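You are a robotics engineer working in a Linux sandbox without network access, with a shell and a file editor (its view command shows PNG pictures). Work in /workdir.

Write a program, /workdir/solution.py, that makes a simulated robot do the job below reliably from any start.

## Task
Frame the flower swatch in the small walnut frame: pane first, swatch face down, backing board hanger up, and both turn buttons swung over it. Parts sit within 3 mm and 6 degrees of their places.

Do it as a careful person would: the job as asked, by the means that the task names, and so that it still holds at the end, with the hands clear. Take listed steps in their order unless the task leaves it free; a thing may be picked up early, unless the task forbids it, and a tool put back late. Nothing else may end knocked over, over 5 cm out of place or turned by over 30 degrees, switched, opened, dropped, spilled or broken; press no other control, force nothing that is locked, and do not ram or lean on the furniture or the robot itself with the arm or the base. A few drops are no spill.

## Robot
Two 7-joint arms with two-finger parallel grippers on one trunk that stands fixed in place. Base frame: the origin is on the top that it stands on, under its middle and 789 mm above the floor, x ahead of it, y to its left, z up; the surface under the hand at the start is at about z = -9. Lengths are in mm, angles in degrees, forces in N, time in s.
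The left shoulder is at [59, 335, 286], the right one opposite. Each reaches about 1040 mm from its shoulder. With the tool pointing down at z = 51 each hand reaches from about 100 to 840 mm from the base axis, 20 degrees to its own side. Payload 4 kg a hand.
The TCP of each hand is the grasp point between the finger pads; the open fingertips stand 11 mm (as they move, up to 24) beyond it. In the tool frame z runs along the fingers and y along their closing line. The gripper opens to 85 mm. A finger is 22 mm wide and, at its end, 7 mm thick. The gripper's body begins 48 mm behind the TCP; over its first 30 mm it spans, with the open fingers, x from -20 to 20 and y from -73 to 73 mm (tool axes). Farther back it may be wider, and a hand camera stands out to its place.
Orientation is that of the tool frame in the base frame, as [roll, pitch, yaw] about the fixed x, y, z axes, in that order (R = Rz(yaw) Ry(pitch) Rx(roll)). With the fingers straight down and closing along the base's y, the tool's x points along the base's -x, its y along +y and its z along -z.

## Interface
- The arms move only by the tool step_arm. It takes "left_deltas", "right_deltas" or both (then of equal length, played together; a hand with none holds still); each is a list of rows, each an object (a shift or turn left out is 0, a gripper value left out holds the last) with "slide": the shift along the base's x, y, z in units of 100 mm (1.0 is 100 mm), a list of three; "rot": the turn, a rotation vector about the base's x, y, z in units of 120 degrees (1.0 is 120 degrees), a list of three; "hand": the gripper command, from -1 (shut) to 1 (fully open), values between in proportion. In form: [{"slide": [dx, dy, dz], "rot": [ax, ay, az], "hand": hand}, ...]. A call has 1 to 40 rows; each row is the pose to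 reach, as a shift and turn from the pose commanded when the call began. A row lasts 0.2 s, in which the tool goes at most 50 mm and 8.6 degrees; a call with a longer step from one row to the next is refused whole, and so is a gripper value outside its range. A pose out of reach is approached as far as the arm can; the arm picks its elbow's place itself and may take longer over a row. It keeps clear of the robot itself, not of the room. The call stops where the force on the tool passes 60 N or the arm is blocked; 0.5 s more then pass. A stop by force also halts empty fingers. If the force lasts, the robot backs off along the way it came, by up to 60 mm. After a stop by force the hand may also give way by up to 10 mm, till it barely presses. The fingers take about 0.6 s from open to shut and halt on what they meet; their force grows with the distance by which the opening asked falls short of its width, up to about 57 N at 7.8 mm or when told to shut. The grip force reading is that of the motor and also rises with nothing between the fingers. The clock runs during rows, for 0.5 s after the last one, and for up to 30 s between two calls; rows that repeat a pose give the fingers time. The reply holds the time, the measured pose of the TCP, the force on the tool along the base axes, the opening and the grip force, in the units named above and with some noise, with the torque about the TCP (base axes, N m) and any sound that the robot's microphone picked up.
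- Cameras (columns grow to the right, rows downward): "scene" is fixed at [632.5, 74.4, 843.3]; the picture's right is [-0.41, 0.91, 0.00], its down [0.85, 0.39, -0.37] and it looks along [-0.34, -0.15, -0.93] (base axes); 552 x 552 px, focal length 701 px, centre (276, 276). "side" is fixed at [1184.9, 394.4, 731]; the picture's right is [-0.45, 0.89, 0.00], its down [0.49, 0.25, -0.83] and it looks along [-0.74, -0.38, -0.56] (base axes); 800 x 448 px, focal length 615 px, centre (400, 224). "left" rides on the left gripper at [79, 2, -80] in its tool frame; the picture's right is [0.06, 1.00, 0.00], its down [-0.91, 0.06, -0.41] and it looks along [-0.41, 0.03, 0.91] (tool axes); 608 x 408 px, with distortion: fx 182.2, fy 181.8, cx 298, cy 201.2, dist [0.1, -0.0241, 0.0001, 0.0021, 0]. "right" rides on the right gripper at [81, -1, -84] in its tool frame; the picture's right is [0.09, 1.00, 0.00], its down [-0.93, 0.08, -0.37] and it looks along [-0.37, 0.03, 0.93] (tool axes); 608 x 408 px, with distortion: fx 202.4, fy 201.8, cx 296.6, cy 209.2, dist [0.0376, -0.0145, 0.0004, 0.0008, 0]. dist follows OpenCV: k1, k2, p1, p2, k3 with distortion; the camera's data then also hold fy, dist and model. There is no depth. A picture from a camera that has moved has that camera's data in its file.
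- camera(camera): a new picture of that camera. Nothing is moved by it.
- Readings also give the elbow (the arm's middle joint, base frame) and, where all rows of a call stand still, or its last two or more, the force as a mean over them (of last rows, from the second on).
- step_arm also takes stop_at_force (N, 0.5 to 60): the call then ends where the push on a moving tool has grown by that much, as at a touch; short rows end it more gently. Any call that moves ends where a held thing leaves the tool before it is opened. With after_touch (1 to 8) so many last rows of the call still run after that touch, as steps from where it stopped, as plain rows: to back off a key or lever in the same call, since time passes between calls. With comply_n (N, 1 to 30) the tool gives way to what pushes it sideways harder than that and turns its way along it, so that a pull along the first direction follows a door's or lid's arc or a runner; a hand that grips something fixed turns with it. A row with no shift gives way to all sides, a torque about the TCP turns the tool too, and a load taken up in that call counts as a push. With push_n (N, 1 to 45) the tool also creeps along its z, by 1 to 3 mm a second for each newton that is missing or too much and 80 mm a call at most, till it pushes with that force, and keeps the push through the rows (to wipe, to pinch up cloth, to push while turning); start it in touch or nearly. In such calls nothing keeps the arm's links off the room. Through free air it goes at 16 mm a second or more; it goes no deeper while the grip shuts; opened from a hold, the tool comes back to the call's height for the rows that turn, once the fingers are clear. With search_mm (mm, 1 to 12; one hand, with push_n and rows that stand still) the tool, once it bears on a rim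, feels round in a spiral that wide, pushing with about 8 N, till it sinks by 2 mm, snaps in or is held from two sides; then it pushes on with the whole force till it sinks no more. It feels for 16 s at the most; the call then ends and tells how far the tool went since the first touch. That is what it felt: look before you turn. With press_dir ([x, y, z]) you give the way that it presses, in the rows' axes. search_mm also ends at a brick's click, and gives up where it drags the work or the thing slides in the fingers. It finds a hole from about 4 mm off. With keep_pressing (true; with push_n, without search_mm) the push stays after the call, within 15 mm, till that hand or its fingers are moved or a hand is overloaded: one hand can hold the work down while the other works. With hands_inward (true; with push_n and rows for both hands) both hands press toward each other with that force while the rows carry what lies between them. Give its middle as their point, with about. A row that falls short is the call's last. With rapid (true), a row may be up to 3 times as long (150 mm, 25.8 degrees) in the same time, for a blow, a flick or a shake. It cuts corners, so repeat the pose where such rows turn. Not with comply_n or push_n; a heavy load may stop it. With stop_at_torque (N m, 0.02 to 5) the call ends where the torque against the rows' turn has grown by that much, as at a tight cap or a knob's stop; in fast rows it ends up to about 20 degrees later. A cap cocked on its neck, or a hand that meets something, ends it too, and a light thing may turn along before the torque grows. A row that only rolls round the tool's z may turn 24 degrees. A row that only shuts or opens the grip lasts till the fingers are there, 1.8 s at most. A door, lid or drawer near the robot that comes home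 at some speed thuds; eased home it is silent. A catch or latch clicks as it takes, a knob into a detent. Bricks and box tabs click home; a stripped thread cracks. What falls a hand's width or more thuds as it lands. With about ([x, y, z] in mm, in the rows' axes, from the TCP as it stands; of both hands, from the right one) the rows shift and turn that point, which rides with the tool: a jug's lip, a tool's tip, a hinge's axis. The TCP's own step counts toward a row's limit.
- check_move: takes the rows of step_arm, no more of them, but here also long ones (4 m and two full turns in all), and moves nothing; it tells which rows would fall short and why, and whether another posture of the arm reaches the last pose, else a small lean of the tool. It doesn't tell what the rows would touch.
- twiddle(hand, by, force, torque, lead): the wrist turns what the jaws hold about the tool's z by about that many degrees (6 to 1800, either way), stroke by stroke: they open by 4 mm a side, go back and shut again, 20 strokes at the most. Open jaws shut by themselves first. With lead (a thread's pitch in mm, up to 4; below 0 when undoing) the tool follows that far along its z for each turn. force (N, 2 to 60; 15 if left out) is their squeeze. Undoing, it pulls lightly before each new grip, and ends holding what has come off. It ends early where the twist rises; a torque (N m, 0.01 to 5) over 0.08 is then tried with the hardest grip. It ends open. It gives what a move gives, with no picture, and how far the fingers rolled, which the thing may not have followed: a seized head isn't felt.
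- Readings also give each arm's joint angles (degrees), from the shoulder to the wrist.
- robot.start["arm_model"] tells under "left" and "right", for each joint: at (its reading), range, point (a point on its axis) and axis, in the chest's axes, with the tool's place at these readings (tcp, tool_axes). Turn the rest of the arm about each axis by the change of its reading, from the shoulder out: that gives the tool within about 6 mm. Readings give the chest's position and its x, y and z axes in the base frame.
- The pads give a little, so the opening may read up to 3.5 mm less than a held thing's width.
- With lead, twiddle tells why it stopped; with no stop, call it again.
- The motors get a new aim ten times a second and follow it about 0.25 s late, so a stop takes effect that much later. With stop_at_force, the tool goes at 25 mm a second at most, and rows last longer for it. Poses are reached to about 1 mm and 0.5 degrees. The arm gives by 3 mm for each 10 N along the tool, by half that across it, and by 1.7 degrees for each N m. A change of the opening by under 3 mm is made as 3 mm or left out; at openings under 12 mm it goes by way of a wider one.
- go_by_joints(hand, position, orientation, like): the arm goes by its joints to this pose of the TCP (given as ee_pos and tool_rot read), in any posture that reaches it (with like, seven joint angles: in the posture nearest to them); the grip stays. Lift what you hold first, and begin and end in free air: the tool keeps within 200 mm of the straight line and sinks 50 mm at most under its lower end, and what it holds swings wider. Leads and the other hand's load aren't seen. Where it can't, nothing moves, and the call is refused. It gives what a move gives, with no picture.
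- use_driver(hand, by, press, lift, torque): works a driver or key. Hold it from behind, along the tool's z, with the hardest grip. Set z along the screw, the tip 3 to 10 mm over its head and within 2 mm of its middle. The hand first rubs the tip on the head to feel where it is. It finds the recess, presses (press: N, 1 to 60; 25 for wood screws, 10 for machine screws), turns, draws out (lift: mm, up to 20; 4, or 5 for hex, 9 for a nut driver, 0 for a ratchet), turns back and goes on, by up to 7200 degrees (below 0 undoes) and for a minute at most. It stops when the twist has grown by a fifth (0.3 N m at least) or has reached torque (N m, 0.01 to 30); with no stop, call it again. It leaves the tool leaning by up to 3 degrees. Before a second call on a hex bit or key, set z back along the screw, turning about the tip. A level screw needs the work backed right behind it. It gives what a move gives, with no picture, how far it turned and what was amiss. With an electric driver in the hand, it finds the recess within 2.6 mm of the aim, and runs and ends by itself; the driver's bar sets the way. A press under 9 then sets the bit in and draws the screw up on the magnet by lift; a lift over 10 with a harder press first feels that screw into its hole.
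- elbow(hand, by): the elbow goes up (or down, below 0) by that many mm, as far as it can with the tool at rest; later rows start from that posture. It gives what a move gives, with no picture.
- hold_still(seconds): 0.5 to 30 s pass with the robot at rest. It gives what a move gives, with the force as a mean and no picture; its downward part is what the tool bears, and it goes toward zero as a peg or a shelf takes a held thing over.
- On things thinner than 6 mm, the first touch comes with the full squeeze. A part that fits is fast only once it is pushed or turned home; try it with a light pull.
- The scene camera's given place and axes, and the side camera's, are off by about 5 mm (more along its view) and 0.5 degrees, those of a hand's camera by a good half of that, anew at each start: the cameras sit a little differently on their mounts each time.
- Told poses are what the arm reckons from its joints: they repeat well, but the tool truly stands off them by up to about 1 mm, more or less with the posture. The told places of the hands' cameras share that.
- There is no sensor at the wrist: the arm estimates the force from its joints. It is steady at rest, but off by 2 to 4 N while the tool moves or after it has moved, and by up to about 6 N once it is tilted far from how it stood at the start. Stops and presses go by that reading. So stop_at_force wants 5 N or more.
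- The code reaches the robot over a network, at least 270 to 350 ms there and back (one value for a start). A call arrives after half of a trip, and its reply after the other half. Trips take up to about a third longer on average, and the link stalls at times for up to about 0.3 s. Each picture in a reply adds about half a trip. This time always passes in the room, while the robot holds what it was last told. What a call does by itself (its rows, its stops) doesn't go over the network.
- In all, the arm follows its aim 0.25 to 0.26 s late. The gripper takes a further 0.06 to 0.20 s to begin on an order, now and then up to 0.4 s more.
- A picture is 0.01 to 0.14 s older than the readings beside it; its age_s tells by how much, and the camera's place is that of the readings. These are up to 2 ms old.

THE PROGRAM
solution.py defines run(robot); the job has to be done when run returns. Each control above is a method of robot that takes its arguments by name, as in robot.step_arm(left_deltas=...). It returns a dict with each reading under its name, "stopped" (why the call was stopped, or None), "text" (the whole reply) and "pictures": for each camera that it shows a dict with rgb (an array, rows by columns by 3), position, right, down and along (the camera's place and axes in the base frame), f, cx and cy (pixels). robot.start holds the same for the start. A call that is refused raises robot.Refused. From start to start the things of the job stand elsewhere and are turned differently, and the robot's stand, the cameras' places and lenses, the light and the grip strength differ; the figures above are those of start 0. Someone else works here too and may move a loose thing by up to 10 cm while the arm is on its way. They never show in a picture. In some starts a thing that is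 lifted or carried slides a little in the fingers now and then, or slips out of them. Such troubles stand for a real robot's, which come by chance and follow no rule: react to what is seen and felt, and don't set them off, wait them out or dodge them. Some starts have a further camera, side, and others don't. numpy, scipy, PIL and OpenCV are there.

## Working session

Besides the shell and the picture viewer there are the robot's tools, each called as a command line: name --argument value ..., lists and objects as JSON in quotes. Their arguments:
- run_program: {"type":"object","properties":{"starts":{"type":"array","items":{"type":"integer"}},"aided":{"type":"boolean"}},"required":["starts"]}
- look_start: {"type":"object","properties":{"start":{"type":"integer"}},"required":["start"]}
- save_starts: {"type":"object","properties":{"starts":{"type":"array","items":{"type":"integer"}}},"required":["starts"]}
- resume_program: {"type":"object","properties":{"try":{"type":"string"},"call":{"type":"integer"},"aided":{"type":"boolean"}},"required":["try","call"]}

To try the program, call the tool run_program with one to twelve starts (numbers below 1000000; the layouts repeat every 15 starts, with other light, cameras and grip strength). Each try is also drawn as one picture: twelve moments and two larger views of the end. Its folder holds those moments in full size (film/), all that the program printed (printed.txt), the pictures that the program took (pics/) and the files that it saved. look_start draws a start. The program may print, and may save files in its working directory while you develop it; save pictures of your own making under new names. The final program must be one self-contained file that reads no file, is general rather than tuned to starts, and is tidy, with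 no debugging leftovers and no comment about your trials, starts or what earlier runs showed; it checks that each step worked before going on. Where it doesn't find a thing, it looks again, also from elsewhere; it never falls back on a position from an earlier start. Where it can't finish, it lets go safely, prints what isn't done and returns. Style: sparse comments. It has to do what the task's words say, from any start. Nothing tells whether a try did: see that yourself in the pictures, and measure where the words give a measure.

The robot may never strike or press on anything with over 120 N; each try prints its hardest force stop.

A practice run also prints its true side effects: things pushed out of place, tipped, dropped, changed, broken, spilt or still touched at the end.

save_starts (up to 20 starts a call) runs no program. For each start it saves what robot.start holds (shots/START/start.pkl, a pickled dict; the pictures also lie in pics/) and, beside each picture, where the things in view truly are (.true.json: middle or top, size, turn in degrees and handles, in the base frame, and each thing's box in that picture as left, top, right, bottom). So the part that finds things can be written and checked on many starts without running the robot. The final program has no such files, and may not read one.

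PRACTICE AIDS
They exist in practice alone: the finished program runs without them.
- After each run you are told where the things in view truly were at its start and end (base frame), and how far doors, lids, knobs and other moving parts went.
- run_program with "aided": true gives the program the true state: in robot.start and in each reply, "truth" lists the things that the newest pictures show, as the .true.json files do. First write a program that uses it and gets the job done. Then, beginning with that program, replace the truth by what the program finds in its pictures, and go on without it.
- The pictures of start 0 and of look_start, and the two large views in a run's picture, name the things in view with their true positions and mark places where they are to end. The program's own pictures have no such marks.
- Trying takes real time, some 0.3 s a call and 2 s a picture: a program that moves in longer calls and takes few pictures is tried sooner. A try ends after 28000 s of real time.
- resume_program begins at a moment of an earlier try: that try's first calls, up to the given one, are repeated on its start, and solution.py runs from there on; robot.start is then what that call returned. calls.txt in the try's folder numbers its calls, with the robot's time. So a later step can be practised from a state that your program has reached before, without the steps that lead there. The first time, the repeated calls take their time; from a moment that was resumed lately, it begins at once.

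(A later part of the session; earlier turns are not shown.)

```bash
cd /workdir/dev && sed -n 1,330p e_job.py
```

```text
# ---------------------------------------------------------------- the job

# pose is the tool's in the part's frame; a grip on_floor is found by touching what the part lies on.
Grip = collections.namedtuple("Grip", "cost pose width play squeeze on_floor")
Scoop = collections.namedtuple("Scoop", "edge ahead slope depth side offset stand lean way")
TRIES = 20
PINCH_DEPTH = 20
SLOPES = (35, 44, 53)
LEANS = (0, -15, 15, -28, 28)
# The outside of a finger's linkage, seen from the fingertip: x along the finger, z toward the other one.
KNUCKLE = np.vstack([np.linspace([-42, y, -32], [-92, y, -58], 9) for y in (-12, -4, 4, 12)])


def sine(angle):
    return np.sin(np.radians(angle))


def cosine(angle):
    return np.cos(np.radians(angle))


def tips_at(point, heading, lean, opening):
    """The tool leaning about its closing line, its tips over point and their lowest corner level with it."""
    return (flat_pose(point + Z * 11 * abs(sine(lean)), heading) @ DOWN @ turn(Y * lean)
            @ shift(-Z * tip_reach(opening)))


def pusher(point, heading, swing):
    """Shut fingers for a push toward -x, with their lowest leading corner at point."""
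    T = tool_pose(np.zeros(3), heading, swing)
    x, y, z = apply(T, patch((22, 14), tip_reach(0), (2, 2))).T
    return shift(np.subtract(point, [x.min(), y.mean(), z.min()])) @ T


def face_grip(free_length, lean=0, offset=0):
    """The tool holding an upright sheet by its faces, seen from the middle of the sheet's lower edge."""
    return tips_at([-offset, 0, free_length], 0, lean, 3)


def scoop_pose(scoop, tip, opening):
    """The tool sloping down toward a sheet, with the end of its lower pad at tip."""
    along = scoop.ahead * cosine(scoop.slope) - Z * sine(scoop.slope)
    up = scoop.ahead * sine(scoop.slope) + Z * cosine(scoop.slope)
    T = shift(tip + up * opening / 2 - along * tip_reach(opening))
    T[:3, :3] = np.column_stack([np.cross(up * scoop.side, along), up * scoop.side, along])
    return T


class Job(Bench):
    def __init__(self, robot):
        super().__init__(robot)
        self.working = self.hold = None
        self.board_moved = self.flowers = False
        self.sheet_squeeze = 0.3

    @property
    def width(self):
        return SHEET[1] * self.scale

    # Taking and setting down

    def approach(self, arm, name, T, opening):
        """Hovers at T and makes sure that the thing is still where it was measured."""
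        self.working, self.pair, before = arm, None, self.known[name]
        arm.grip(opening)
        self.go(arm, T)
        views = [self.cameras[arm].view()]
        found = fit(SHAPES[name], before.pose, self.scale, views, [2, 2, 0.6, 0.3, 0.3, 1.5, 0])
        if (found.support < 0.6 * before.support or gap(found.pose, before.pose)[0] > 7
                or resemblance(name, found, views) < 0.15):
            raise Trouble(f"the {name} is no longer where it was")

    def lower(self, arm, T):
        if arm.touch(T, force=12):
            raise Trouble("the fingers were stopped on the way down")

    def hanger_grips(self):
        grips = []
        for k, lean in itertools.product(range(4), LEANS):
            width = HANGER[1 - k % 2] * self.scale
            grips.append(Grip(abs(lean) / 8 + k % 2 * 2, tips_at(Z * 5.5, 90 * k, lean, width), width, 18, 8, False))
        return grips

    def edge_grips(self, name):
        """Grips across a flat part's width, as deep as the things under and beside it allow."""
        part, width, grips = self.known[name].pose, self.width, []
        squeeze = self.sheet_squeeze if name == "swatch" else 6
        tips = np.vstack([patch((22, 11), tip_reach(width), (7, 3), (0, side * (width / 2 + 7.2))) for side in (-1, 1)])
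        for lean in (0, -12, 12, -25, 25):
            choices = []
            for offset in range(-20, 21, 2):
                pose = tips_at(X * offset, 0, lean, width)
                room = self.headroom(apply(part @ pose, tips), name).min()
                depth = min(room - 1.5, 6.5)
                if depth > 1:
                    cost = abs(lean) / 10 + abs(offset) / 6 + (6.5 - depth) * 0.8
                    choices.append(Grip(cost, shift(-Z * depth) @ pose, width, 9, squeeze, False))
                elif room > -2.5 and abs(lean) > 20:
                    cost = 9 + abs(offset - 10 * np.sign(lean)) / 4
                    choices.append(Grip(cost, pose, width, 7, min(squeeze, 4), True))
            for grip in sorted(choices, key=lambda choice: choice.cost)[:1]:
                grips += [grip, grip._replace(pose=grip.pose @ HALF_TURN)]
        return grips

    def take(self, name, grips, places):
        """Lifts a part so that it can go to one of the (cost, pose) places; gives the arm, grip and place."""
        part = self.known[name].pose
        arm, (grip, place) = self.choose(
            [(grip.cost + cost, [part @ grip.pose, place @ way @ grip.pose], (grip, place @ way))
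             for grip in grips for cost, place in places for way in (np.eye(4), HALF_TURN)], f"take the {name}")
        T, up = part @ grip.pose, part[:3, 2]
        self.approach(arm, name, shift(up * 25) @ T, grip.width + grip.play)
        arm.move(shift(up * (6 if grip.on_floor else 12)) @ T, 10)
        if grip.on_floor:
            arm.touch(shift(-up * 7) @ T)
            # The pads only get down beside something as thin as the pane when they are pressed.
            T = shift(-up * (1.8 if name == "pane" else 0)) @ arm.aim
            arm.move(T, free=False)
        else:
            self.lower(arm, T)
        shut = grip.width - grip.squeeze
        arm.grip(max(grip.width + 2, shut + 3.2))
        arm.grip(shut, shut)
        if not grip.width - 2.5 < arm.opening < grip.width + 1.8:
            raise Trouble(f"the fingers did not close on the {name}")
        self.hold = T, arm.opening
        self.load = apply(inv(grip.pose), patch(SHEET * self.scale, 0, (2, 2)))
        arm.move(shift(Z * 12) @ T, 6)
        return arm, grip, place

    def release(self, arm, opening):
        arm.grip(opening)
        self.hold, self.load = None, self.load[:0]
        arm.move(shift(Z * 30) @ arm.aim, 15)
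        self.working = None

    def set_down(self, name, grips, places):
        arm, grip, place = self.take(name, grips, places)
        self.go(arm, shift(Z * 22) @ place @ grip.pose, step=25)
        held = inv(self.in_hand(arm, name, grip.pose, self.cameras[arm].view())) @ arm.pose
        arm.touch(shift(Z * (1 if name == "swatch" else -3)) @ place @ held)
        self.release(arm, grip.width + grip.play)
        self.known[name] = self.known[name]._replace(pose=place)

    def in_hand(self, arm, name, held, view):
        found = fit(SHAPES[name], arm.pose @ inv(held), self.scale, [view], [2.5, 2.5, 2.5, 3, 3, 2, 0])
        if found.support < 0.55:
            raise Trouble(f"the {name} does not sit in the hand as it was taken")
        return found.pose

    def frame_in(self, view, blockers):
        """Measures the frame past the thing in the hand, wherever it has got to."""
        before = self.known["frame"].pose
        found = fit(SHAPES["frame"], before, self.scale, [view], [2, 2, 0.6, 0, 0, 1.5, 0], blockers)
        ranked = [(2 * rating("frame", found, [view], blockers), found)]
        ranked += [pair for pair in self.candidates("frame", [view], pos(before), 140, blockers=blockers)
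                   if gap(pair[1].pose, before)[0] > 4]
        score, found = max(ranked, key=lambda pair: pair[0])
        if score < 0.25:
            raise Trouble("the frame is no longer in sight")
        return turned_like(found, before)

    def drop_in(self, name, grips):
        """Brings a part level over the pocket, lines it up by sight, and lets it in."""
        arm, grip, place = self.take(name, grips, [(0, self.seat(name))])
        way, held = inv(self.seat(name)) @ place, grip.pose

        def glance():
            view = self.cameras[arm].view()
            part = self.in_hand(arm, name, held, view)
            return inv(part) @ arm.pose, self.frame_in(view, [box(part, *block(SHEET * self.scale + 3, 0, 3))])

        for _ in range(5):
            # From over the rim, the camera sees none of the frame's outer walls.
            frame, eye = self.known["frame"].pose, apply(way @ held, EYE) * [1, 1, 0]
            inside = np.append(FRAME - RIM, 0) * self.scale / 2
            hover = frame @ shift(eye.clip(-inside, inside) - eye + Z * 30) @ way @ held
            self.go(arm, hover if self.reach(arm, [hover]) else frame @ shift(Z * 30) @ way @ held, step=25)
            held, self.known["frame"] = glance()
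            if gap(frame, self.known["frame"].pose)[0] > 4:
                continue
            frame = self.known["frame"].pose
            arm.move(shift(Z * 24) @ frame @ way @ held, 15)
            for _ in range(3):
                fingers = apply(held, patch((22, grip.width), tip_reach(grip.width), (2, 2)))[:, 2].min()
                arm.settle(shift(Z * max(2, 1.3 - fingers)) @ frame @ way @ held)
                before, (held, found) = held, glance()
                if gap(held, before)[0] < 0.8 and gap(held, before)[1] < 2:
                    break
            if gap(frame, found.pose)[0] < 4:
                break
        else:
            raise Trouble(f"the {name} could not be lined up with the pocket")
        if name == "board":
            arm.touch(shift(-Z * 12) @ arm.aim)
        self.release(arm, grip.width + grip.play)
        self.known[name] = self.known[name]._replace(pose=self.seat(name))

    def nudge(self, name):
        """Pushes the side of a part that lies on the rim toward the pocket."""
        frame = self.known["frame"].pose
        part = inv(frame) @ self.known[name].pose
        part = part @ HALF_TURN if part[0, 0] < 0 else part
        pushes = []
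        for k, out in enumerate(SIDES):
            half = SHEET[k % 2] * self.scale / 2
            # A button takes up one half of each short side.
            for offset in (-28, 0, 28) if k % 2 else (-15,):
                edge = apply(part, out * half + np.cross(Z, out) * offset)
                pushes.append((edge @ out - half + min(edge[2], 0) / 2 - abs(offset) / 30, k, offset, edge @ out, half))
        _, k, offset, start, end = max(pushes)
        out = apply(turn(Z * 90 * k), X) @ frame[:3, :3].T
        start = max(start, end + 1.5) + 3
        swings = [np.zeros(3)] + [axis * lean for axis in (X, -X, -Y) for lean in (15, 28)]
        poses = [frame @ turn(Z * 90 * k) @ pusher([start, offset, 0], heading, swing)
                 for heading in (0, 180) for swing in swings]
        arm, T = self.choose([((180 - tilt_of(T)) / 8, [T], T) for T in poses], f"nudge the {name}")
        self.working, self.pair = arm, None
        arm.grip(0)
        self.go(arm, shift(Z * 15) @ T)
        if not arm.touch(shift(-Z * 5) @ T) or gap(arm.aim, T)[0] > 4:
            raise Trouble("the frame's rim was not where it was seen")
        T = shift(Z * 0.6) @ arm.aim
        arm.settle(T)
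        arm.move(shift(out * (end + 0.2 - start)) @ arm.aim, 2, free=False)
        arm.move(shift(out * 4) @ arm.aim)
        self.release(arm, 0)

    def drag_clear(self, name):
        """Bears on a sheet that leaves the fingers no room, and slides it into the open."""
        sheet, options = self.known[name].pose, []
        edges, wings = (apply(sheet, points) for points in (ring(SHEET, 2), patch((30, SHEET[1] + 44), 2, (3, 9))))
        for heading, length in itertools.product(range(0, 360, 15), (20, 40, 60, 90)):
            way = apply(turn(Z * heading), X * length)
            swept = np.vstack([edges + way * t for t in (0.25, 0.5, 0.75, 1)])
            goal = [*(pos(sheet) + way)[:2], self.table]
            cost = (60 * sum(np.mean(self.headroom(points, name) < 0) for points in (swept, wings + way))
                    + length / 40 + max(self.overhang(np.array(goal)), 0) / 8
                    + max(190 - norm(np.subtract(self.feet, goal[:2])).min(), 0) / 10
                    - 3 * bare_table(self.scene, level_grid(goal, 45)).mean())
            for half, lean in itertools.product((90, 270), LEANS):
                T = flat_pose(apply(sheet, Z * THICKNESS[name]), yaw_of(sheet)) @ tips_at(Z * 0, half, lean, 20)
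                options.append((cost + abs(lean) / 10, [T, shift(way) @ T], (T, way)))
        arm, (T, way) = self.choose(sorted(options, key=lambda option: option[0])[:120], f"reach the {name}")
        self.approach(arm, name, shift(Z * 25) @ T, 20)
        arm.touch(shift(-Z * 8) @ T)
        arm.move(shift(-Z * 2) @ arm.aim, free=False)
        arm.move(shift(way) @ arm.aim, 6, free=False)
        self.release(arm, 20)

    # The buttons

    def fin_pose(self, end, angle, heading, lean):
        return (button_pose(self.known["frame"].pose, self.scale, end, angle)
                @ tips_at([14 * self.scale, 0, 4.5], heading, lean, 3))

    def lead_fin(self, options, purpose, bear_down):
        """Pinches a button's fin and leads it through the poses of one of the (cost, poses) options."""
        arm, poses = self.choose([(cost, poses[::len(poses) // 2], poses) for cost, poses in options], purpose)
        self.approach(arm, "frame", shift(Z * 22) @ poses[0], 14)
        arm.move(shift(Z * 12) @ poses[0], 8)
        self.lower(arm, poses[0])
        arm.grip(0, 0)
        if not 1.2 < arm.opening < 5.5:
            raise Trouble("the fingers did not close on the button")
        poses = [shift(-Z * bear_down) @ T for T in poses]
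        arm.move(poses[0], free=False)
        arm.follow(poses, free=False)
        self.release(arm, 14)

    def swing_button(self, end, goal):
        """Bearing down keeps the frame from turning along; in a tight spot the swing takes two strokes."""
        start = self.buttons[end]
        count = 2 * int(abs(goal - start) / 12) + 3
        self.lead_fin([(abs(lean) / 5 + 12 * (1 - share),
                        [self.fin_pose(end, start + (goal - start) * t, heading, lean) for t in np.linspace(0, share, count)])
                       for share in (1, 0.5) for heading in (0, 180) for lean in LEANS], "swing a button", 1.5)

    def shut_button(self, end):
        """The fin ends where the fingers led it, so it falls short by as much as the frame has turned along."""
        for _ in range(3):
            before = self.known["frame"].pose
            self.swing_button(end, 90)
            turned = wrap(yaw_of(self.find("frame")) - yaw_of(before))
            if abs(turned) < 3 or abs(self.buttons[end] + turned - 90) > 12:
                return
            self.buttons[end] = 90 - turned

    def draw_frame_clear(self):
        """Draws the frame a little way by its far button if it is too near the robot to work on; tells if so."""
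        frame = self.known["frame"].pose
        pivots = np.array([pos(button_pose(frame, self.scale, end, 0)) for end in (0, 1)])
        distances = norm(pivots[:, None, :2] - self.feet)
        near, foot = np.unravel_index(distances.argmin(), distances.shape)
        if distances.min() > 136:
            return False
        way = np.append(unit(pos(frame)[:2] - self.feet[foot]), 0) * min(146 - distances.min(), 40)
        self.lead_fin([(abs(lean) / 5, [shift(way * t) @ self.fin_pose(1 - near, self.buttons[1 - near], heading, lean)
                                        for t in np.linspace(0, 1, 11)])
                       for heading in (0, 180) for lean in LEANS], "draw the frame clear", 0.3)
        return True

    # Turning a sheet over

    def rib_places(self):
        """Places for a sheet across the ribs."""
        return [self.known["rest"].pose @ shift(X * x) @ turn(Z * 90) for x in (-70, -35, 0, 35, 70)]

    def scoops(self, name):
        """Ways to slide one finger under a long edge of a part, with room for its tip and its knuckle."""
        sheet = self.known[name].pose
        for sign, slope in itertools.product((-1, 1), SLOPES):
            ahead = unit(sheet[:3, 1] * [sign, sign, 0])
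            edges = [apply(sheet, [x, -sign * self.width / 2, 0]) for x in np.arange(-21, 22, 1.5)]
            knuckle = apply(turn(Y * slope), KNUCKLE) + Z
            under = np.vstack([patch((22, 26), 0.8 - 7 * cosine(slope), (3, 8)), knuckle - X * 4, knuckle + X * 13])
            under = apply(turn(Z * bearing(ahead)), under)
            depths = [self.headroom(edge + under, name).min(initial=7.5) for edge in edges]
            best = np.argmax(np.minimum(depths, 5.1) - np.abs(np.linspace(-1, 1, len(edges))))
            if depths[best] > 3 and abs(sheet[2, 0]) < 0.25:
                for side in (-1, 1):
                    offset = (pos(sheet) - edges[best]) @ np.cross(Z, ahead) * side
                    yield Scoop(edges[best], ahead, slope, depths[best], side, offset, None, 0, None)

    def scoop_options(self):
        """Each scoop with each place to stand the swatch on and each way to bring it to the pocket."""
        options = []
        for scoop, stand in itertools.product(self.scoops("swatch"), self.rib_places()):
```

```bash
cd /workdir/dev && sed -n '331,$p' e_job.py
```

```text
            T = scoop_pose(scoop, scoop.edge + scoop.ahead * 12, 14)
            stand = stand if stand[:3, 0] @ T[:3, 0] > 0 else stand @ HALF_TURN
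            cost = ((scoop.slope - SLOPES[0]) / 3 + abs(scoop.offset) / 8 + norm(pos(stand) - scoop.edge) / 100
                    + (gap(stand, self.known["rest"].pose)[0] / 70) ** 2)
            for lean, way in itertools.product(LEANS, (np.eye(4), HALF_TURN)):
                held = face_grip(self.width - PINCH_DEPTH, lean)
                pocket = self.seat("swatch") @ way
                poses = [T, stand @ face_grip(self.width, 0, scoop.offset), stand @ held]
                poses += [pocket @ turn(X * tilt * scoop.side) @ held for tilt in (0, 14 if self.flowers else -14)]
                options.append((cost + abs(lean) / 8, poses, scoop._replace(stand=stand, lean=lean, way=way)))
        return options

    def scoop_up(self, arm, name, scoop):
        """Pinches a part by its faces, near one long edge."""
        width, thick = self.width, THICKNESS[name]
        opening = max(14, (scoop.depth + 5.5) / cosine(scoop.slope))

        def tip(forward, up):
            return scoop.edge + scoop.ahead * forward + Z * up

        self.approach(arm, name, scoop_pose(scoop, tip(-4, 16), opening), opening)
        run = cosine(scoop.slope) / sine(scoop.slope)
        way = [scoop_pose(scoop, tip(*step), opening)
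               for step in ((-3.5, -2.5), (2.5 * run + 1, -2.5), (scoop.depth * run + 2.5, -scoop.depth))]
        self.lower(arm, way[0])
        arm.follow(arm.line(way[0], way[1], 2.5) + arm.line(way[1], way[2], 2), free=False)
        # The near edge swings up about the far one while the fingers shut.
        angles, openings = [0, 4, 10, *np.arange(18, scoop.slope, 7)], [opening, opening * 0.62]
        openings += [0] * (len(angles) - 2)
        arm.follow([scoop_pose(scoop, tip(scoop.depth * run + 2.5 + width * (1 - cosine(angle)),
                                          width * sine(angle) - scoop.depth), max(jaws, thick))
                    for angle, jaws in zip(angles, openings)], openings)
        self.pinched(arm, name, face_grip(width - 7, 0, scoop.offset))
        self.hold = arm.aim, arm.opening

    def pinched(self, arm, name, held):
        if not -1.5 < arm.opening - THICKNESS[name] < 2.3:
            raise Trouble(f"the {name} is not between the fingers")
        self.load = apply(inv(held), patch((SHEET[0], 0), 0, (2, 1)))

    def regrip(self, arm, T):
        """Lets an upright sheet stand on its edge and pinches it anew from T."""
        arm.grip(13)
        arm.move(T, 5)
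        arm.grip(0, 0)

    def right_board(self):
        """Stands an overturned board leaning the other way and lets it slide off the finger."""
        scoops, places = list(self.scoops("board")), self.free_places()
        if not scoops:
            self.set_down("board", self.edge_grips("board"), [(cost, shift(Z * HANGER[2]) @ T) for cost, T in places])
            return
        options = []
        for scoop, (cost, place), way, tilt in itertools.product(scoops, places, (np.eye(4), HALF_TURN), (45, 25)):
            T = (place @ way @ shift([0, scoop.side * self.width / 2, 1]) @ turn(X * scoop.side * tilt)
                 @ face_grip(self.width - 4.5, 0, scoop.offset))
            options.append((cost - scoop.slope / 6 - tilt / 12 + abs(scoop.offset) / 8,
                            [scoop_pose(scoop, scoop.edge + scoop.ahead * 12, 14), T], (scoop, place, T)))
        arm, (scoop, place, T) = self.choose(options, "turn the board over")
        self.scoop_up(arm, "board", scoop)
        self.go(arm, T, step=12)
        arm.grip(14)
        self.hold = None
        self.known["board"] = self.known["board"]._replace(pose=place)
        arm.move(T @ shift(-Z * 14), 4)
        self.release(arm, 14)

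    def lay_in(self, arm, scoop):
        """Stands the swatch against one long wall of the pocket and lets it down on its face along a finger."""
        wall, width = POCKET[1] * self.scale / 2, self.width
        held, front = face_grip(width - PINCH_DEPTH, scoop.lean), scoop.side if self.flowers else -scoop.side

        def base(across, height, tilt=0):
            return self.known["frame"].pose @ scoop.way @ shift([0, front * across, height]) @ turn(X * front * tilt)

        def pad_at(across, height=1.1, tilt=0):
            return base(across, height, tilt) @ tips_at(Y * front * 25, 0, scoop.lean, 50)

        self.go(arm, scoop.stand @ face_grip(width - 4.5, 0, scoop.offset), step=12, heights=[20])
        self.regrip(arm, scoop.stand @ held)
        # Askew, the lower edge has room to spare on its way into the pocket.
        askew = turn(Z * 20) @ held
        for _ in range(3):
            self.pinched(arm, "swatch", held)
            self.go(arm, base(0, 20) @ askew, step=25)
            sheet = box(arm.pose @ inv(held), [-width, -3, -3], [width, 3, width + 10])
            before, self.known["frame"] = self.known["frame"], self.frame_in(self.cameras[arm].view(), [sheet])
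            if gap(before.pose, self.known["frame"].pose)[0] < 4:
                break
        arm.move(base(0, 12) @ askew, 6)
        if arm.touch(base(0, -2.5) @ askew):
            # An early touch means that the swatch has slid down in the fingers.
            self.regrip(arm, base(0, SEAT["swatch"]) @ askew)
            self.pinched(arm, "swatch", held)
            arm.move(base(0, -2.5) @ askew, 6)
        arm.move(base(wall - 2, -3, 14) @ held, 4, free=False)
        arm.grip(14)
        self.hold = None
        self.known["swatch"] = self.known["swatch"]._replace(pose=self.seat("swatch"))
        arm.move(base(wall - 2, -3, 14) @ shift(-Z * 13) @ held, 5)
        arm.grip(26, 38, 50)
        stops = [arm.aim, pad_at(-0.5 * wall, 3, 5), pad_at(-wall - 3), pad_at(1.3 - wall), pad_at(-wall - 3)]
        arm.follow([T for a, b in zip(stops, stops[1:]) for T in arm.line(a, b, 3) + [b]])
        self.release(arm, 50)

    def fetch_swatch(self):
        self.flowers = shows_flowers(self.known["swatch"], self.pair)
        if not self.flowers:
            self.look_at(self.known["swatch"].pose, slants=[35])
            self.flowers = shows_flowers(self.known["swatch"], self.pair)
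        if self.flowers and "rest" not in self.known:
            self.find("rest")
        if "rest" in self.known:
            with contextlib.suppress(NoWay):
                arm, scoop = self.choose(self.scoop_options(), "get under the swatch")
                self.scoop_up(arm, "swatch", scoop)
                self.lay_in(arm, scoop)
                return
        # With no room under it, the swatch is lifted by its edges, barely touching them.
        grips = self.edge_grips("swatch")
        self.sheet_squeeze = min(self.sheet_squeeze + 0.3, 1.2)
        if self.flowers:
            self.set_down("swatch", grips, [(0, place) for place in self.rib_places()[1:-1]])
        else:
            self.drop_in("swatch", grips)

    # The steps; each acts once, or tells that it is done

    def refresh_rest(self, sheet):
        """Measures the rest in the views of a sheet; a sheet that lies level on it tells its height."""
        height, blockers = self.table + REST[2], self.solids(PARTS)
        if abs(pos(sheet)[2] - height) < 3.5 and tilt_of(sheet) < 3:
            height = pos(sheet)[2]

        def guesses():
            if "rest" in self.known:
                yield self.known.pop("rest")
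            yield from (found for _, found in self.candidates("rest", self.pair, self.focus, 200)[:2])

        for guess in guesses():
            level = shift(Z * (height - pos(guess.pose)[2])) @ guess.pose
            fits = [fit(SHAPES["rest"], level @ shift(Y * y), 1, self.pair, [3, 3, 0, 0, 0, 3, 2.5], blockers)
                    for y in range(-18, 19, 9)]
            found = max(fits, key=lambda one: one.support * (abs(one.scale - 1) < 0.12)
                        * resemblance("rest", one, self.pair, blockers) ** 0.15)
            if rating("rest", found, self.pair, blockers) > 0.2:
                self.known["rest"] = centred_on_ribs(found, self.pair, blockers)
                return

    def overhang(self, points):
        """How far points lie beyond the span of what is known to stand on the top."""
        hull = ConvexHull(self.feet + [pos(thing.pose)[:2] for thing in self.known.values()]).equations
        return np.max(points[..., :2] @ hull[:, :2].T + hull[:, 2], -1)

    def free_places(self):
        """Places for the board on the bare top."""
        board = self.known["board"].pose
        grid = level_grid([*pos(self.known["frame"].pose)[:2], self.table], 400)
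        free = ndimage.binary_closing(bare_table(self.scene, grid), np.ones((2, 2)))
        free &= (cKDTree(self.feet).query(grid[..., :2])[0] > 80) & (cKDTree(self.tall[:, :2]).query(grid[..., :2])[0] > 40)
        for to_box, low, high in self.solids(set(self.known) - {"board"}):
            local = apply(to_box, grid)[..., :2]
            free &= np.any((local < low[:2] - 12) | (local > high[:2] + 12), -1)
        room = ndimage.distance_transform_edt(free) * CELL
        costs = np.maximum(66 - room, 0) / 2 + norm(grid - pos(board)) / 100
        costs[self.overhang(grid) > -10] = np.inf
        places = []
        for _ in range(4):
            best = np.unravel_index(costs.argmin(), costs.shape)
            places += [(costs[best], flat_pose(grid[best], yaw_of(board) + yaw)) for yaw in (-45, 0, 45)]
            costs[norm(grid - grid[best]) < 50] = np.inf
        return places

    def get_bearings(self):
        self.survey(["board", "swatch", "pane", "frame", "rest"])
        self.map_tall_things()
        self.find("frame")
        return True

    def board_in_the_way(self, name):
        if name not in self.known and not self.board_moved:
            return True
        if "board" not in self.known:
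            return False
        points = np.vstack([apply(thing.pose, SHAPES[other].points * thing.scale)
                            for other, thing in self.known.items() if other in ("frame", "rest", name)])
        local = apply(inv(self.known["board"].pose), points)[:, :2]
        return np.all(np.abs(local) < SHEET * self.scale / 2 + 9, 1).any()

    def clear_board(self, name):
        self.find("board")
        if self.board_in_the_way(name):
            if shows_hanger(self.known["board"], self.pair):
                self.set_down("board", self.hanger_grips(), self.free_places())
            else:
                self.right_board()
        self.board_moved = True
        self.survey(["board", *PARTS[PARTS.index(name):2], "frame", "rest"])

    def insert(self, name):
        if name != "board" and self.board_in_the_way(name):
            self.clear_board(name)
            return False
        self.find("frame")
        part = inv(self.seat(name)) @ self.find(name)
        off, skew = norm(pos(part)[:2]), abs(wrap(yaw_of(part), 180))
        highest_edge = apply(part, SIDES * np.append(SHEET, 0) / 2)[:, 2].max()
        face_up = name == "swatch" and shows_flowers(self.known[name], self.pair)
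        if off < 3 and skew < 5 and highest_edge < min(-SEAT[name] - 0.6, 6.7):
            if face_up:
                raise Trouble("the swatch lies face up in the frame")
            return True
        if self.draw_frame_clear():
            return False
        if max(self.buttons) > 14:
            self.swing_button(int(np.argmax(self.buttons)), -4)
        elif name == "board":
            if shows_hanger(self.known[name], self.pair):
                self.drop_in(name, self.hanger_grips())
            else:
                self.right_board()
        elif off < 14 and skew < 20 and pos(part)[2] < 4 - SEAT[name] and not face_up:
            self.nudge(name)
        else:
            self.refresh_rest(self.known[name].pose)
            try:
                if name == "pane":
                    self.drop_in(name, self.edge_grips(name))
                else:
                    self.fetch_swatch()
            except NoWay:
                self.drag_clear(name)
        return False

    def shut_buttons(self):
        if not self.insert("board"):
            return False
        short = np.abs(np.subtract(self.buttons, 90))
        if short.max() < 12:
            return True
        if not self.draw_frame_clear():
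            self.shut_button(int(short.argmax()))
        return False

    def back_off(self):
        """Takes what is still held back to where it was lifted, lets go and rises."""
        arm, self.pair = self.working, None
        if arm is None:
            return
        with contextlib.suppress(Trouble):
            if self.hold and abs(arm.opening - self.hold[1]) < 1.2:
                self.go(arm, shift(Z * 22) @ self.hold[0], step=25)
                arm.touch(shift(Z) @ self.hold[0])
        for _ in range(2):
            with contextlib.suppress(Trouble):
                return self.release(arm, arm.opening + 12)

    def achieve(self, step, *details):
        self.setbacks = []
        for attempt in range(TRIES):
            try:
                if step(*details):
                    return True
                self.setbacks += [self.choice] * (attempt > 1)
            except Trouble as trouble:
                print(f"Trying again: {trouble}")
                self.setbacks.append(self.choice)
                self.back_off()
        return False

    def run(self):
        steps = [("finding the frame", self.get_bearings)]
        steps += [(f"seating the {name}", self.insert, name) for name in PARTS]
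        steps += [("swinging both buttons over the board", self.shut_buttons)]
        while steps and self.achieve(*steps[0][1:]):
            del steps[0]
        for arm in self.arms:
            with contextlib.suppress(Trouble):
                self.park(arm)
        print("Not done: " + ", ".join(what for what, *_ in steps) if steps else "The swatch is framed.")


def run(robot):
    Job(robot).run()
```

```bash
cd /workdir/dev && cat c_vision.py
```

```text
# ---------------------------------------------------------------- pictures

# Brightness, then red against green and yellow against blue, which count for more.
OPPONENT = np.array([[0.3, 1, 0.5], [0.4, -1, 0.5], [0.3, 0, -1]], np.float32) * np.float32([1, 1.5, 1.5])
TONES = np.array([[1, 0.5, 1 / 3], [-1, 0.5, 1 / 3], [0, -1, 1 / 3]], np.float32)


def box(pose, low, high):
    return inv(pose), np.minimum(low, high), np.maximum(low, high)


def hand_boxes(tool, opening):
    tip, half = tip_reach(opening), opening / 2
    boxes = [box(tool, [-38, -45, -140], [38, 45, -62]), box(tool, [-22, -40, -70], [22, 40, -52])]
    for side in (-1, 1):
        boxes += [box(tool, [-12, side * (half - 0.5), tip - 39], [12, side * (half + 9), tip + 1]),
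                  box(tool, [-9, side * half, tip - 39], [9, side * (half + 15), tip - 2]),
                  box(tool, [-20, side * max(half - 14, 0), -100], [20, side * (half + 32), tip - 36])]
    return boxes


def tones(colours):
    """Redness, yellowness and lightness on a log scale, where a colour cast is a mere offset."""
    return np.log(np.maximum(colours @ inv(OPPONENT), 0) + 12) @ TONES


class View:
    """A picture, its camera's place and the boxes that hide parts of it."""

    def __init__(self, picture, blockers=()):
        self.image = picture["rgb"].astype(np.float32) @ OPPONENT
        sample = tones(self.image[::4, ::4].reshape(-1, 3))
        self.cast = np.median(sample[sample[:, 2] >= min(4.3, np.median(sample[:, 2]))], 0)
        self.pose = shift(picture["position"])
        self.pose[:3, :3] = np.column_stack([picture["right"], picture["down"], picture["along"]])
        self.focal = np.array([picture["f"], picture.get("fy", picture["f"])])
        self.centre = np.array([picture["cx"], picture["cy"]]) - 0.5
        self.dist = picture.get("dist", np.zeros(5))
        self.blockers = list(blockers)

    def project(self, points):
        local = apply(inv(self.pose), points)
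        x, y = np.moveaxis(local[..., :2] / np.maximum(local[..., 2:], 1), -1, 0)
        k1, k2, p1, p2, k3 = self.dist
        r = np.minimum(x * x + y * y, 4)
        gain = 1 + r * (k1 + r * (k2 + r * k3)) + 2 * (p1 * y + p2 * x).clip(-0.1, 0.1)
        return np.stack([x * gain + p2 * r, y * gain + p1 * r], -1) * self.focal + self.centre

    def at(self, pixels):
        grid = pixels.astype(np.float32).reshape(len(pixels), -1, 2)
        colours = cv2.remap(self.image, grid, None, cv2.INTER_LINEAR, borderMode=cv2.BORDER_REPLICATE)
        return colours.reshape(*pixels.shape[:-1], 3)

    def colours(self, points):
        return self.at(self.project(points))

    def tones(self, points):
        return tones(self.colours(points)) - self.cast

    def sees(self, points, blockers=()):
        pixels = self.project(points)
        seen = np.all((pixels > 3) & (pixels < np.array(self.image.shape[1::-1]) - 4), -1)
        for to_box, low, high in self.blockers + list(blockers):
            eye = apply(to_box, pos(self.pose))
            ray = apply(to_box, points) - eye + 1e-9
            a, b = (low - eye) / ray, (high - eye) / ray
            enter, leave = np.minimum(a, b).max(-1), np.maximum(a, b).min(-1)
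            seen &= (enter > leave) | (leave < 0) | (enter > 1 - 0.6 / norm(ray))
        return seen


# ---------------------------------------------------------------- shapes

# Sizes at scale 1; the true scale is measured.
SHEET = np.array([86.5, 54.4])
FRAME, POCKET = np.array([127, 94.8]), np.array([89.2, 57])
FRAME_HEIGHT, RIM, PIVOT = 13.7, 18.9, 54
REST, RIB_HEIGHT, RIB_OFFSET = np.array([230, 80, 16]), 11, 22
SIDES = np.array([X, Y, -X, -Y])
THICKNESS = {"pane": 2, "swatch": 2.7, "board": 3.5}
HANGER = np.array([28, 12, 10.6])
BUTTON = np.array([[-4, -4, 0], [21, 4, 12]])


def outline(size, z, drop=0, centre=(0, 0), hole=False, sides=range(4), piece=12):
    """Short stretches of a rectangle's edges: start, end, way off the face, and the wall below."""
    stretches = []
    for side in sides:
        out = apply(turn(Z * 90 * side), X)
        half = size[1 - side % 2] / 2 - 1.5
        stops = np.linspace(-half, half, max(1, round(2 * half / piece)) + 1)
        points = [*centre, z] + out * size[side % 2] / 2 + np.cross(Z, out) * stops[:, None]
        stretches += [[a, b, -out if hole else out, -Z * drop] for a, b in zip(points, points[1:])]
    return stretches


def patch(size, z, count=(9, 6), centre=(0, 0)):
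    x, y = np.meshgrid(*[np.linspace(-s / 2, s / 2, n) for s, n in zip(size, count)])
    return np.column_stack([x.ravel() + centre[0], y.ravel() + centre[1], np.full(x.size, float(z))])


def block(size, bottom, top, centre=(0, 0)):
    half = np.array(size[:2]) / 2
    return [*(centre - half), bottom], [*(centre + half), top]


class Shape:
    def __init__(self, edges, face, blocks=()):
        self.edges, self.face, self.blocks = np.array(edges, float), np.array(face), np.array(blocks)
        self.points = np.vstack([self.edges[:, 0], self.face])


def finger_shape(opening, origin):
    """The outline of both pads, in the tool's axes about origin."""
    tip, half, edges, face = tip_reach(opening), opening / 2, [], []
    for side in (-1, 1):
        stretches = [[(9.3, half + 3, tip), (9.3, half + 7, tip), X],
                     [(9.3, half + 8.1, tip - 1.5), (9.3, half + 8.1, tip - 5.5), Y]]
        stretches += [[(x, half, tip), (x + 7, half, tip), -Y] for x in (-7, 0)]
        stretches += [[(-10, half, tip - z), (-10, half, tip - z - 9), -X] for z in (6, 15, 24)]
        edges += [np.array([a, b, out, (0, 0, 0)]) * [1, side, 1] for a, b, out in stretches]
        face += [[x, side * half, tip - z] for x in (-4, 4) for z in (12, 25)]
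    edges = np.array(edges)
    edges[:, :2] -= origin
    return Shape(edges, face - origin)


def ring(size, z):
    return np.array(outline(size, z))[:, 0]


SHAPES = {
    "frame": Shape(outline(FRAME, 0) + outline(POCKET, 0, hole=True), ring(FRAME - RIM, 0),
                   [block(FRAME * (1 - out ** 2) + RIM * out ** 2, -FRAME_HEIGHT, 0, out * (FRAME - RIM) / 2)
                    for out in SIDES[:, :2]]),
    "pane": Shape(outline(SHEET, 2, 2), patch(SHEET - 16, 2, (6, 4)), [block(SHEET, 0, 2)]),
    "swatch": Shape(outline(SHEET, 2.7, 2.7), patch(SHEET - 16, 2.7, (6, 4)), [block(SHEET, 0, 2.7)]),
    "board": Shape(outline(SHEET, 3.5, 2), ring(SHEET - 18, 3.5),
                   [block(SHEET, 0, 3.5), block(HANGER, 3.5, 3.5 + HANGER[2])]),
    "rest": Shape(outline(REST, -RIB_HEIGHT, 2, sides=(1, 3)), patch(REST[:2] - 14, -5, (12, 4)),
                  [block(REST, -REST[2], -RIB_HEIGHT)]
                  + [block((REST[0] + 60, 5.5), -RIB_HEIGHT, 0, (0, y)) for y in (-RIB_OFFSET, RIB_OFFSET)]),
}
# Mean and spread of the tones that a thing shows against the room.
LOOKS = {
    "frame": [((0.2, 0.24, -0.35), (0.1, 0.12, 0.4))],
    "pane": [((-0.16, -0.06, 0.25), (0.08, 0.1, 0.35))],
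    "swatch": [((0.25, 0.03, 0.28), (0.11, 0.09, 0.3)), ((0.01, 0.1, 0.46), (0.06, 0.11, 0.2))],
    "board": [((0.16, 0.32, 0), (0.07, 0.1, 0.35))],
    "rest": [((0.2, 0.38, -0.16), (0.09, 0.13, 0.4))],
}


def likeness(looks, seen):
    return np.max([np.exp(-np.sum(((seen - np.float32(mean)) / np.float32(spread)) ** 2, -1) / 6)
                   for mean, spread in looks], 0)


def boxes_of(shape, pose, scale):
    return [box(pose, low * scale, high * scale) for low, high in shape.blocks]


# ---------------------------------------------------------------- fitting shapes to edges

Fit = collections.namedtuple("Fit", "pose scale support shown")


def nudged(pose, change):
    return shift(change[:3]) @ turn_about(pos(pose), change[3:6]) @ pose


def turned_like(found, pose):
    """Every shape looks the same after half a turn; this picks the way round that is nearer to pose."""
    return found._replace(pose=found.pose @ HALF_TURN) if gap(found.pose, pose)[1] > 90 else found


def find_edges(view, shape, pose, scale, reach, blockers):
    """For each visible stretch: how it moves with the pose, and the likely edges across it."""
    a, b = (apply(pose, shape.edges[:, k] * scale) for k in (0, 1))
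    out, wall = (shape.edges[:, k] @ pose[:3, :3].T for k in (2, 3))
    wall = wall * scale * (np.sum((pos(view.pose) - a) * out, 1) > 0)[:, None]
    a, b = a + wall, b + wall
    blockers = list(blockers) + boxes_of(shape, pose, scale)
    middle, face = (a + b) / 2, apply(pose, shape.face * scale)
    seen = view.sees(np.array([a, b, middle]), blockers).all(0)
    face_seen = view.sees(face, blockers)
    own = np.median(view.colours(face[face_seen] if face_seen.any() else face), 0)

    start, end, centre = view.project(a), view.project(b), view.project(middle)
    across = unit((end - start) @ [[0, 1], [-1, 0]])
    across *= np.sign(np.sum((view.project(middle + out) - centre) * across, 1))[:, None]
    steps = np.arange(-reach - 3, reach + 3.1, 0.5)
    pixels = (centre[:, None, None] + across[:, None, None] * steps[:, None, None]
              + (end - start)[:, None, None] * np.linspace(-0.5, 0.5, 11)[:, None])
    colours = view.at(pixels).mean(2)
    slope = 2 * norm(ndimage.gaussian_filter1d(colours, 1.2, axis=1, order=1))
    unlike = norm((colours - own) * [0.5, 1, 1]) + 4
    inner, outer = np.roll(unlike, 5, 1), np.roll(unlike, -5, 1)
    merit = np.tanh((slope / 6) ** 2) * (0.3 + 0.7 * np.clip(0.3 + 1.5 * (outer - inner) / (outer + inner), 0, 1))
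    before, after = np.roll(slope, 1, 1), np.roll(slope, -1, 1)
    merit *= (slope > before) & (slope >= after) & (np.abs(steps) <= reach)
    merit *= np.sqrt(slope / (ndimage.maximum_filter1d(slope, 13, axis=1) + 1e-6))
    place = steps + 0.25 * ((after - before) / np.maximum(2 * slope - before - after, 1e-6)).clip(-1, 1)
    best = np.argsort(-merit, 1)[:, :4]

    pull = np.column_stack([np.sum((view.project(middle + axis) - centre) * across, 1) for axis in (X, Y, Z)])
    lever = middle - pos(pose)
    moves = np.column_stack([pull, np.radians(np.cross(lever, pull)), np.sum(lever * pull, 1) / 100])
    return moves[seen], np.take_along_axis(place, best, 1)[seen], np.take_along_axis(merit, best, 1)[seen]


def fit(shape, pose, scale, views, spread, blockers=()):
    """Refines a pose; spread tells how far x, y, z, the three turns and the size (%) may be off."""
    spread = np.maximum(spread, 1e-3)
    dice, total = np.random.default_rng(0), np.zeros(7)
    zoom = max(view.focal[0] / norm(pos(view.pose) - apply(pose, shape.face[0])) for view in views)
    for reach, guesses in ((np.ceil(3 + 2.5 * spread[0] * zoom), 160), (4, 24), (3, 1)):
        found = [find_edges(view, shape, pose, scale, reach, blockers) for view in views]
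        moves, places, merits = (np.concatenate(column) for column in zip(*found))
        if len(moves) < 5:
            return Fit(pose, scale, 0, 0)
        changes = dice.normal(size=(guesses, 7)) * spread * np.linspace(0, 1.2 if guesses > 100 else 0.3, guesses)[:, None]
        for slack in (reach / 2, reach / 3.5, 1.2, 0.9, 0.7, 0.7):
            misses = places - (changes @ moves.T)[..., None]
            weights = merits * np.exp(-0.5 * (misses / slack) ** 2)
            aims, weights = places[np.arange(len(places)), weights.argmax(2)], weights.max(2)
            weighted = moves.T * weights[:, None] * 4 / slack ** 2
            changes = np.linalg.solve(weighted @ moves + np.diag(spread ** -2.0),
                                      weighted @ aims[..., None] - (total / spread ** 2)[:, None])[..., 0]
        best = np.argmax(weights.sum(1) - 0.12 * np.sum(((total + changes) / spread) ** 2, 1))
        total += changes[best]
        pose, scale = nudged(pose, changes[best]), scale * (1 + changes[best, 6] / 100)
    return Fit(pose, scale, weights[best].mean(), len(moves) / len(shape.edges) / len(views))


def mount_error(view, tool, opening):
    """The correction, in the tool frame, that puts a hand camera where its view of the pads says."""
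    origin = apply(inv(tool), pos(view.pose))
    told = tool @ shift(origin)
    found = fit(finger_shape(opening, origin), told, 1, [view], [2.5, 2.5, 2.5, 0.3, 0.3, 0.3, 0])
    return inv(tool) @ told @ inv(found.pose) @ tool, found.support


# ---------------------------------------------------------------- searching

CELL = 2.5


def level_grid(centre, radius, cell=CELL):
    count = 2 * int(radius / cell) + 1
    return patch([(count - 1) * cell] * 2, 0, (count, count)).reshape(count, count, 3) + centre


def spot(name, view, centre, radius, scales, count=5):
    """The likeliest poses and scales of a thing that lies about level within radius of centre."""
    shape = SHAPES[name]
    middles = shape.edges[:, :2, :2].mean(1)
    axes = np.abs(shape.edges[:, 2]).argmax(1)
    margin = int(np.abs(middles).max() * max(scales) / CELL) + 2
    grid = level_grid(centre + Z * shape.edges[0, 0, 2], radius + margin * CELL)
    layers = np.dstack([view.colours(grid), likeness(LOOKS[name], view.tones(grid)) * view.sees(grid)])
    size, half, found = len(grid), len(grid) // 2, []

    def gathered(maps, points):
        corners = np.round(points[:, :2] / CELL).astype(int) + margin
        return sum(m[y:y + size - 2 * margin, x:x + size - 2 * margin] for m, (x, y) in zip(maps, corners)) / len(points)

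    for yaw in range(0, 180, 4):
        turned = cv2.warpAffine(layers, cv2.getRotationMatrix2D((half, half), yaw, 1), (size, size))
        colours, like = turned[..., :3].copy(), cv2.blur(turned[..., 3], (3, 3))
        slopes = [cv2.blur(cv2.Sobel(colours, -1, x, y, scale=1 / 4), (1 + 4 * y, 1 + 4 * x)) ** 2 @ np.ones(3, np.float32)
                  for x, y in ((1, 0), (0, 1))]
        clutter = cv2.blur(slopes[0] + slopes[1], (7, 7)) + 200
        edges = [cv2.GaussianBlur(cv2.dilate(slope / (slope + clutter), None), (3, 3), 0) for slope in slopes]
        for scale in scales:
            score = (gathered([edges[axis] for axis in axes], middles * scale) ** 2
                     * (0.1 + gathered(itertools.repeat(like), shape.face * scale)))
            rows, columns = np.nonzero((score == cv2.dilate(score, np.ones((15, 15)))) & (score > 0.02))
            found += [(score[r, c], yaw, scale, c + margin - half, r + margin - half) for r, c in zip(rows, columns)]
    picks = []
    for _, yaw, scale, x, y in sorted(found, reverse=True)[:600]:
        pose = flat_pose(centre, yaw) @ shift([x * CELL, y * CELL, 0])
        if all(norm(pos(pose) - pos(other)) > 14 or abs(wrap(yaw - yaw_of(other), 180)) > 18 for other, _ in picks):
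            picks.append((pose, scale))
        if len(picks) == count:
            break
    return picks


def resemblance(name, found, views, blockers=(), looks=None):
    """How much the visible part of a fitted face has the colour of the thing."""
    face = apply(found.pose, SHAPES[name].face * found.scale)
    seen = np.concatenate([view.tones(face)[view.sees(face, blockers)] for view in views])
    return likeness(looks or LOOKS[name], seen).mean() if len(seen) else 0


def shows_ledge(sheet, views, blockers):
    """Whether the frame's ledge shows through a sheet in the pocket, as a sharp-edged dark band."""
    outward = np.array(outline(SHEET - 14, 0))[:, 2]
    points = apply(sheet.pose, np.array([ring(SHEET - 14, 0) + outward * step for step in (1, 3, 5)]) * sheet.scale)
    inner, band, outer = np.hstack([view.tones(points)[:, view.sees(points, blockers).all(0), 2] for view in views])
    return np.sum(inner - band - np.maximum(band - outer, 0) > 0.03) > 0.3 * len(band)


def rating(name, found, views, blockers=(), framed=False):
    """Near 1 for a fit that surely shows the thing."""
    colour = resemblance(name, found, views, blockers)
    if name not in THICKNESS:
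        return (found.support / 0.8) ** 3 * colour * min(1, found.shown / 0.3) ** 3
    odds = {other: resemblance(name, found, views, blockers, LOOKS[other]) for other in THICKNESS}
    if framed:
        odds["pane"] *= 3 if shows_ledge(found, views, blockers) else 0.5
    else:
        odds[name] *= 1.5
    return found.support ** 4 * (colour + 0.1) * (odds[name] == max(odds.values())) * min(1, found.shown / 0.75) ** 3


def shows_flowers(swatch, views):
    """Whether the swatch's face is up: it is pink, or, washed out by glare, shows one pattern in both views."""
    grid = apply(swatch.pose, patch((SHEET - 18) * swatch.scale, THICKNESS["swatch"], (69, 37))).reshape(37, 69, 3)
    greys = [view.colours(grid)[..., 0] for view in views]
    details = [ndimage.gaussian_filter(grey, 1.2) - ndimage.gaussian_filter(grey, 3) for grey in greys]
    clear = ndimage.binary_erosion(np.all([view.sees(grid) for view in views], 0), iterations=2)
    face, back = (resemblance("swatch", swatch, views, looks=[look]) for look in LOOKS["swatch"])
    return face > back or np.sum(details[0] * details[1] * clear) > 0.45 * clear.sum()


def shows_hanger(board, views):
    top = THICKNESS["board"] + HANGER[2]
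    hanger = Shape(outline(HANGER, top, piece=7), patch(HANGER[:2] - 6, top, (4, 2)))
    return fit(hanger, board.pose, board.scale, views, [0.5, 0.5, 0.5, 0, 0, 0.5, 0]).support > 0.35


def centred_on_ribs(rest, views, blockers):
    """Shadows can mislead a fit to the rest's outline, but they make the tops of its ribs stand out."""
    grid = apply(rest.pose, patch((REST[0] - 30, 140), 0, (25, 141))).reshape(141, 25, 3)
    seen = np.array([view.sees(grid, blockers) for view in views])
    count = seen.sum((0, 2))
    light = np.sum(seen * [view.tones(grid)[..., 2] for view in views], (0, 2)) / np.maximum(count, 1)
    ridge = ndimage.gaussian_filter1d(light, 1.5) - ndimage.gaussian_filter1d(light, 5)
    ridge = np.maximum(ridge, 0) * (ndimage.minimum_filter1d(count, 9) > 2)
    both = np.sqrt(ridge[:-2 * RIB_OFFSET] * ridge[2 * RIB_OFFSET:])
    offset = both.argmax() - len(both) // 2
    if both.max() < 0.12 or abs(offset) < 3:
        return rest
    return rest._replace(pose=rest.pose @ shift(Y * offset), scale=1)


def button_pose(frame, scale, end, angle):
    """Origin at the screw, x along the button; angle 0 lies along the rim, 90 over the pocket."""
    return frame @ turn(Z * 180 * end) @ shift(X * PIVOT * scale) @ turn(Z * (90 + angle))


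def button_angle(frame, scale, end, views):
    angles = np.arange(-135, 225, 2)
    fin = np.array([[x, 0, z] for x in (8, 11, 14, 17) for z in (2, 5, 8, 11)]) * scale
    points = np.array([apply(button_pose(frame, scale, end, angle), fin) for angle in angles])
    seen = np.array([view.sees(points) for view in views])
    brass = np.array([view.tones(points) @ [-0.5, 1, 0] for view in views])
    brass = np.sum(brass * seen, (0, 2)) / (seen.sum((0, 2)) + 1)
    weights = np.maximum(brass - 0.6 * brass.max() - 0.4 * np.median(brass), 1e-9)
    return np.average(angles, weights=weights * (np.abs(angles - angles[brass.argmax()]) < 30))


def raised_points(view, others, table):
    """Points well above the table on which a view and its neighbours agree."""
    def enlarged(values):
        return cv2.resize(values.astype(np.float32), None, fx=4, fy=4)

    def around(values):
        return cv2.blur(values, (9, 9))

    def detail(source, points):
        grey = np.log(source.at(enlarged(source.project(points)))[..., 0] + 20)
        grey = cv2.GaussianBlur(grey, (0, 0), 0.7) - cv2.GaussianBlur(grey, (0, 0), 2.5)
        return grey, enlarged(ndimage.binary_erosion(source.sees(points))) / np.sqrt(around(grey ** 2) + 2e-5)

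    eye = pos(view.pose)
    rays = level_grid([*eye[:2], table], 400, 4 * CELL) - eye
    shares = 1 / np.arange(0.27, 2.5, 0.04)
    (own, own_gain), agreement = detail(view, eye + rays), []
    for share in shares:
        scores = [around(own * grey) * gain for grey, gain in (detail(other, eye + rays * share) for other in others)]
        agreement.append(own_gain * (np.mean if share < 0.9 else np.max)(scores, 0))
    agreement = np.array(agreement)
    raised = agreement.max(0) > np.maximum(agreement[shares >= 0.9].max(0) + 0.08, 0.5)
    raised = ndimage.binary_opening(raised, np.ones((2, 2)))
    return eye + enlarged(rays)[raised] * shares[agreement.argmax(0)[raised], None]


def tall_points(views, table):
    """The raised points that at least two views of a sweep find, thinned out."""
    clouds = [raised_points(b, [a, c], table) for a, b, c in zip(views, views[1:], views[2:])]
    points = np.vstack([a[cKDTree(b).query(a)[0] < 6] for a, b in itertools.combinations(clouds, 2)])
    cells, counts = np.unique(np.round(points / 10), axis=0, return_counts=True)
    return cells[counts >= 3] * 10


def bare_table(view, grid):
    """Where a level grid shows nothing but the plain top."""
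    seen = cv2.GaussianBlur(view.tones(grid), (0, 0), 0.8)
    edges = np.abs(seen - cv2.GaussianBlur(seen, (0, 0), 2.5)).sum(-1)
    return view.sees(grid) & (norm(seen[..., :2]) < 0.16) & (cv2.blur(edges, (3, 3)) < 0.05)
```

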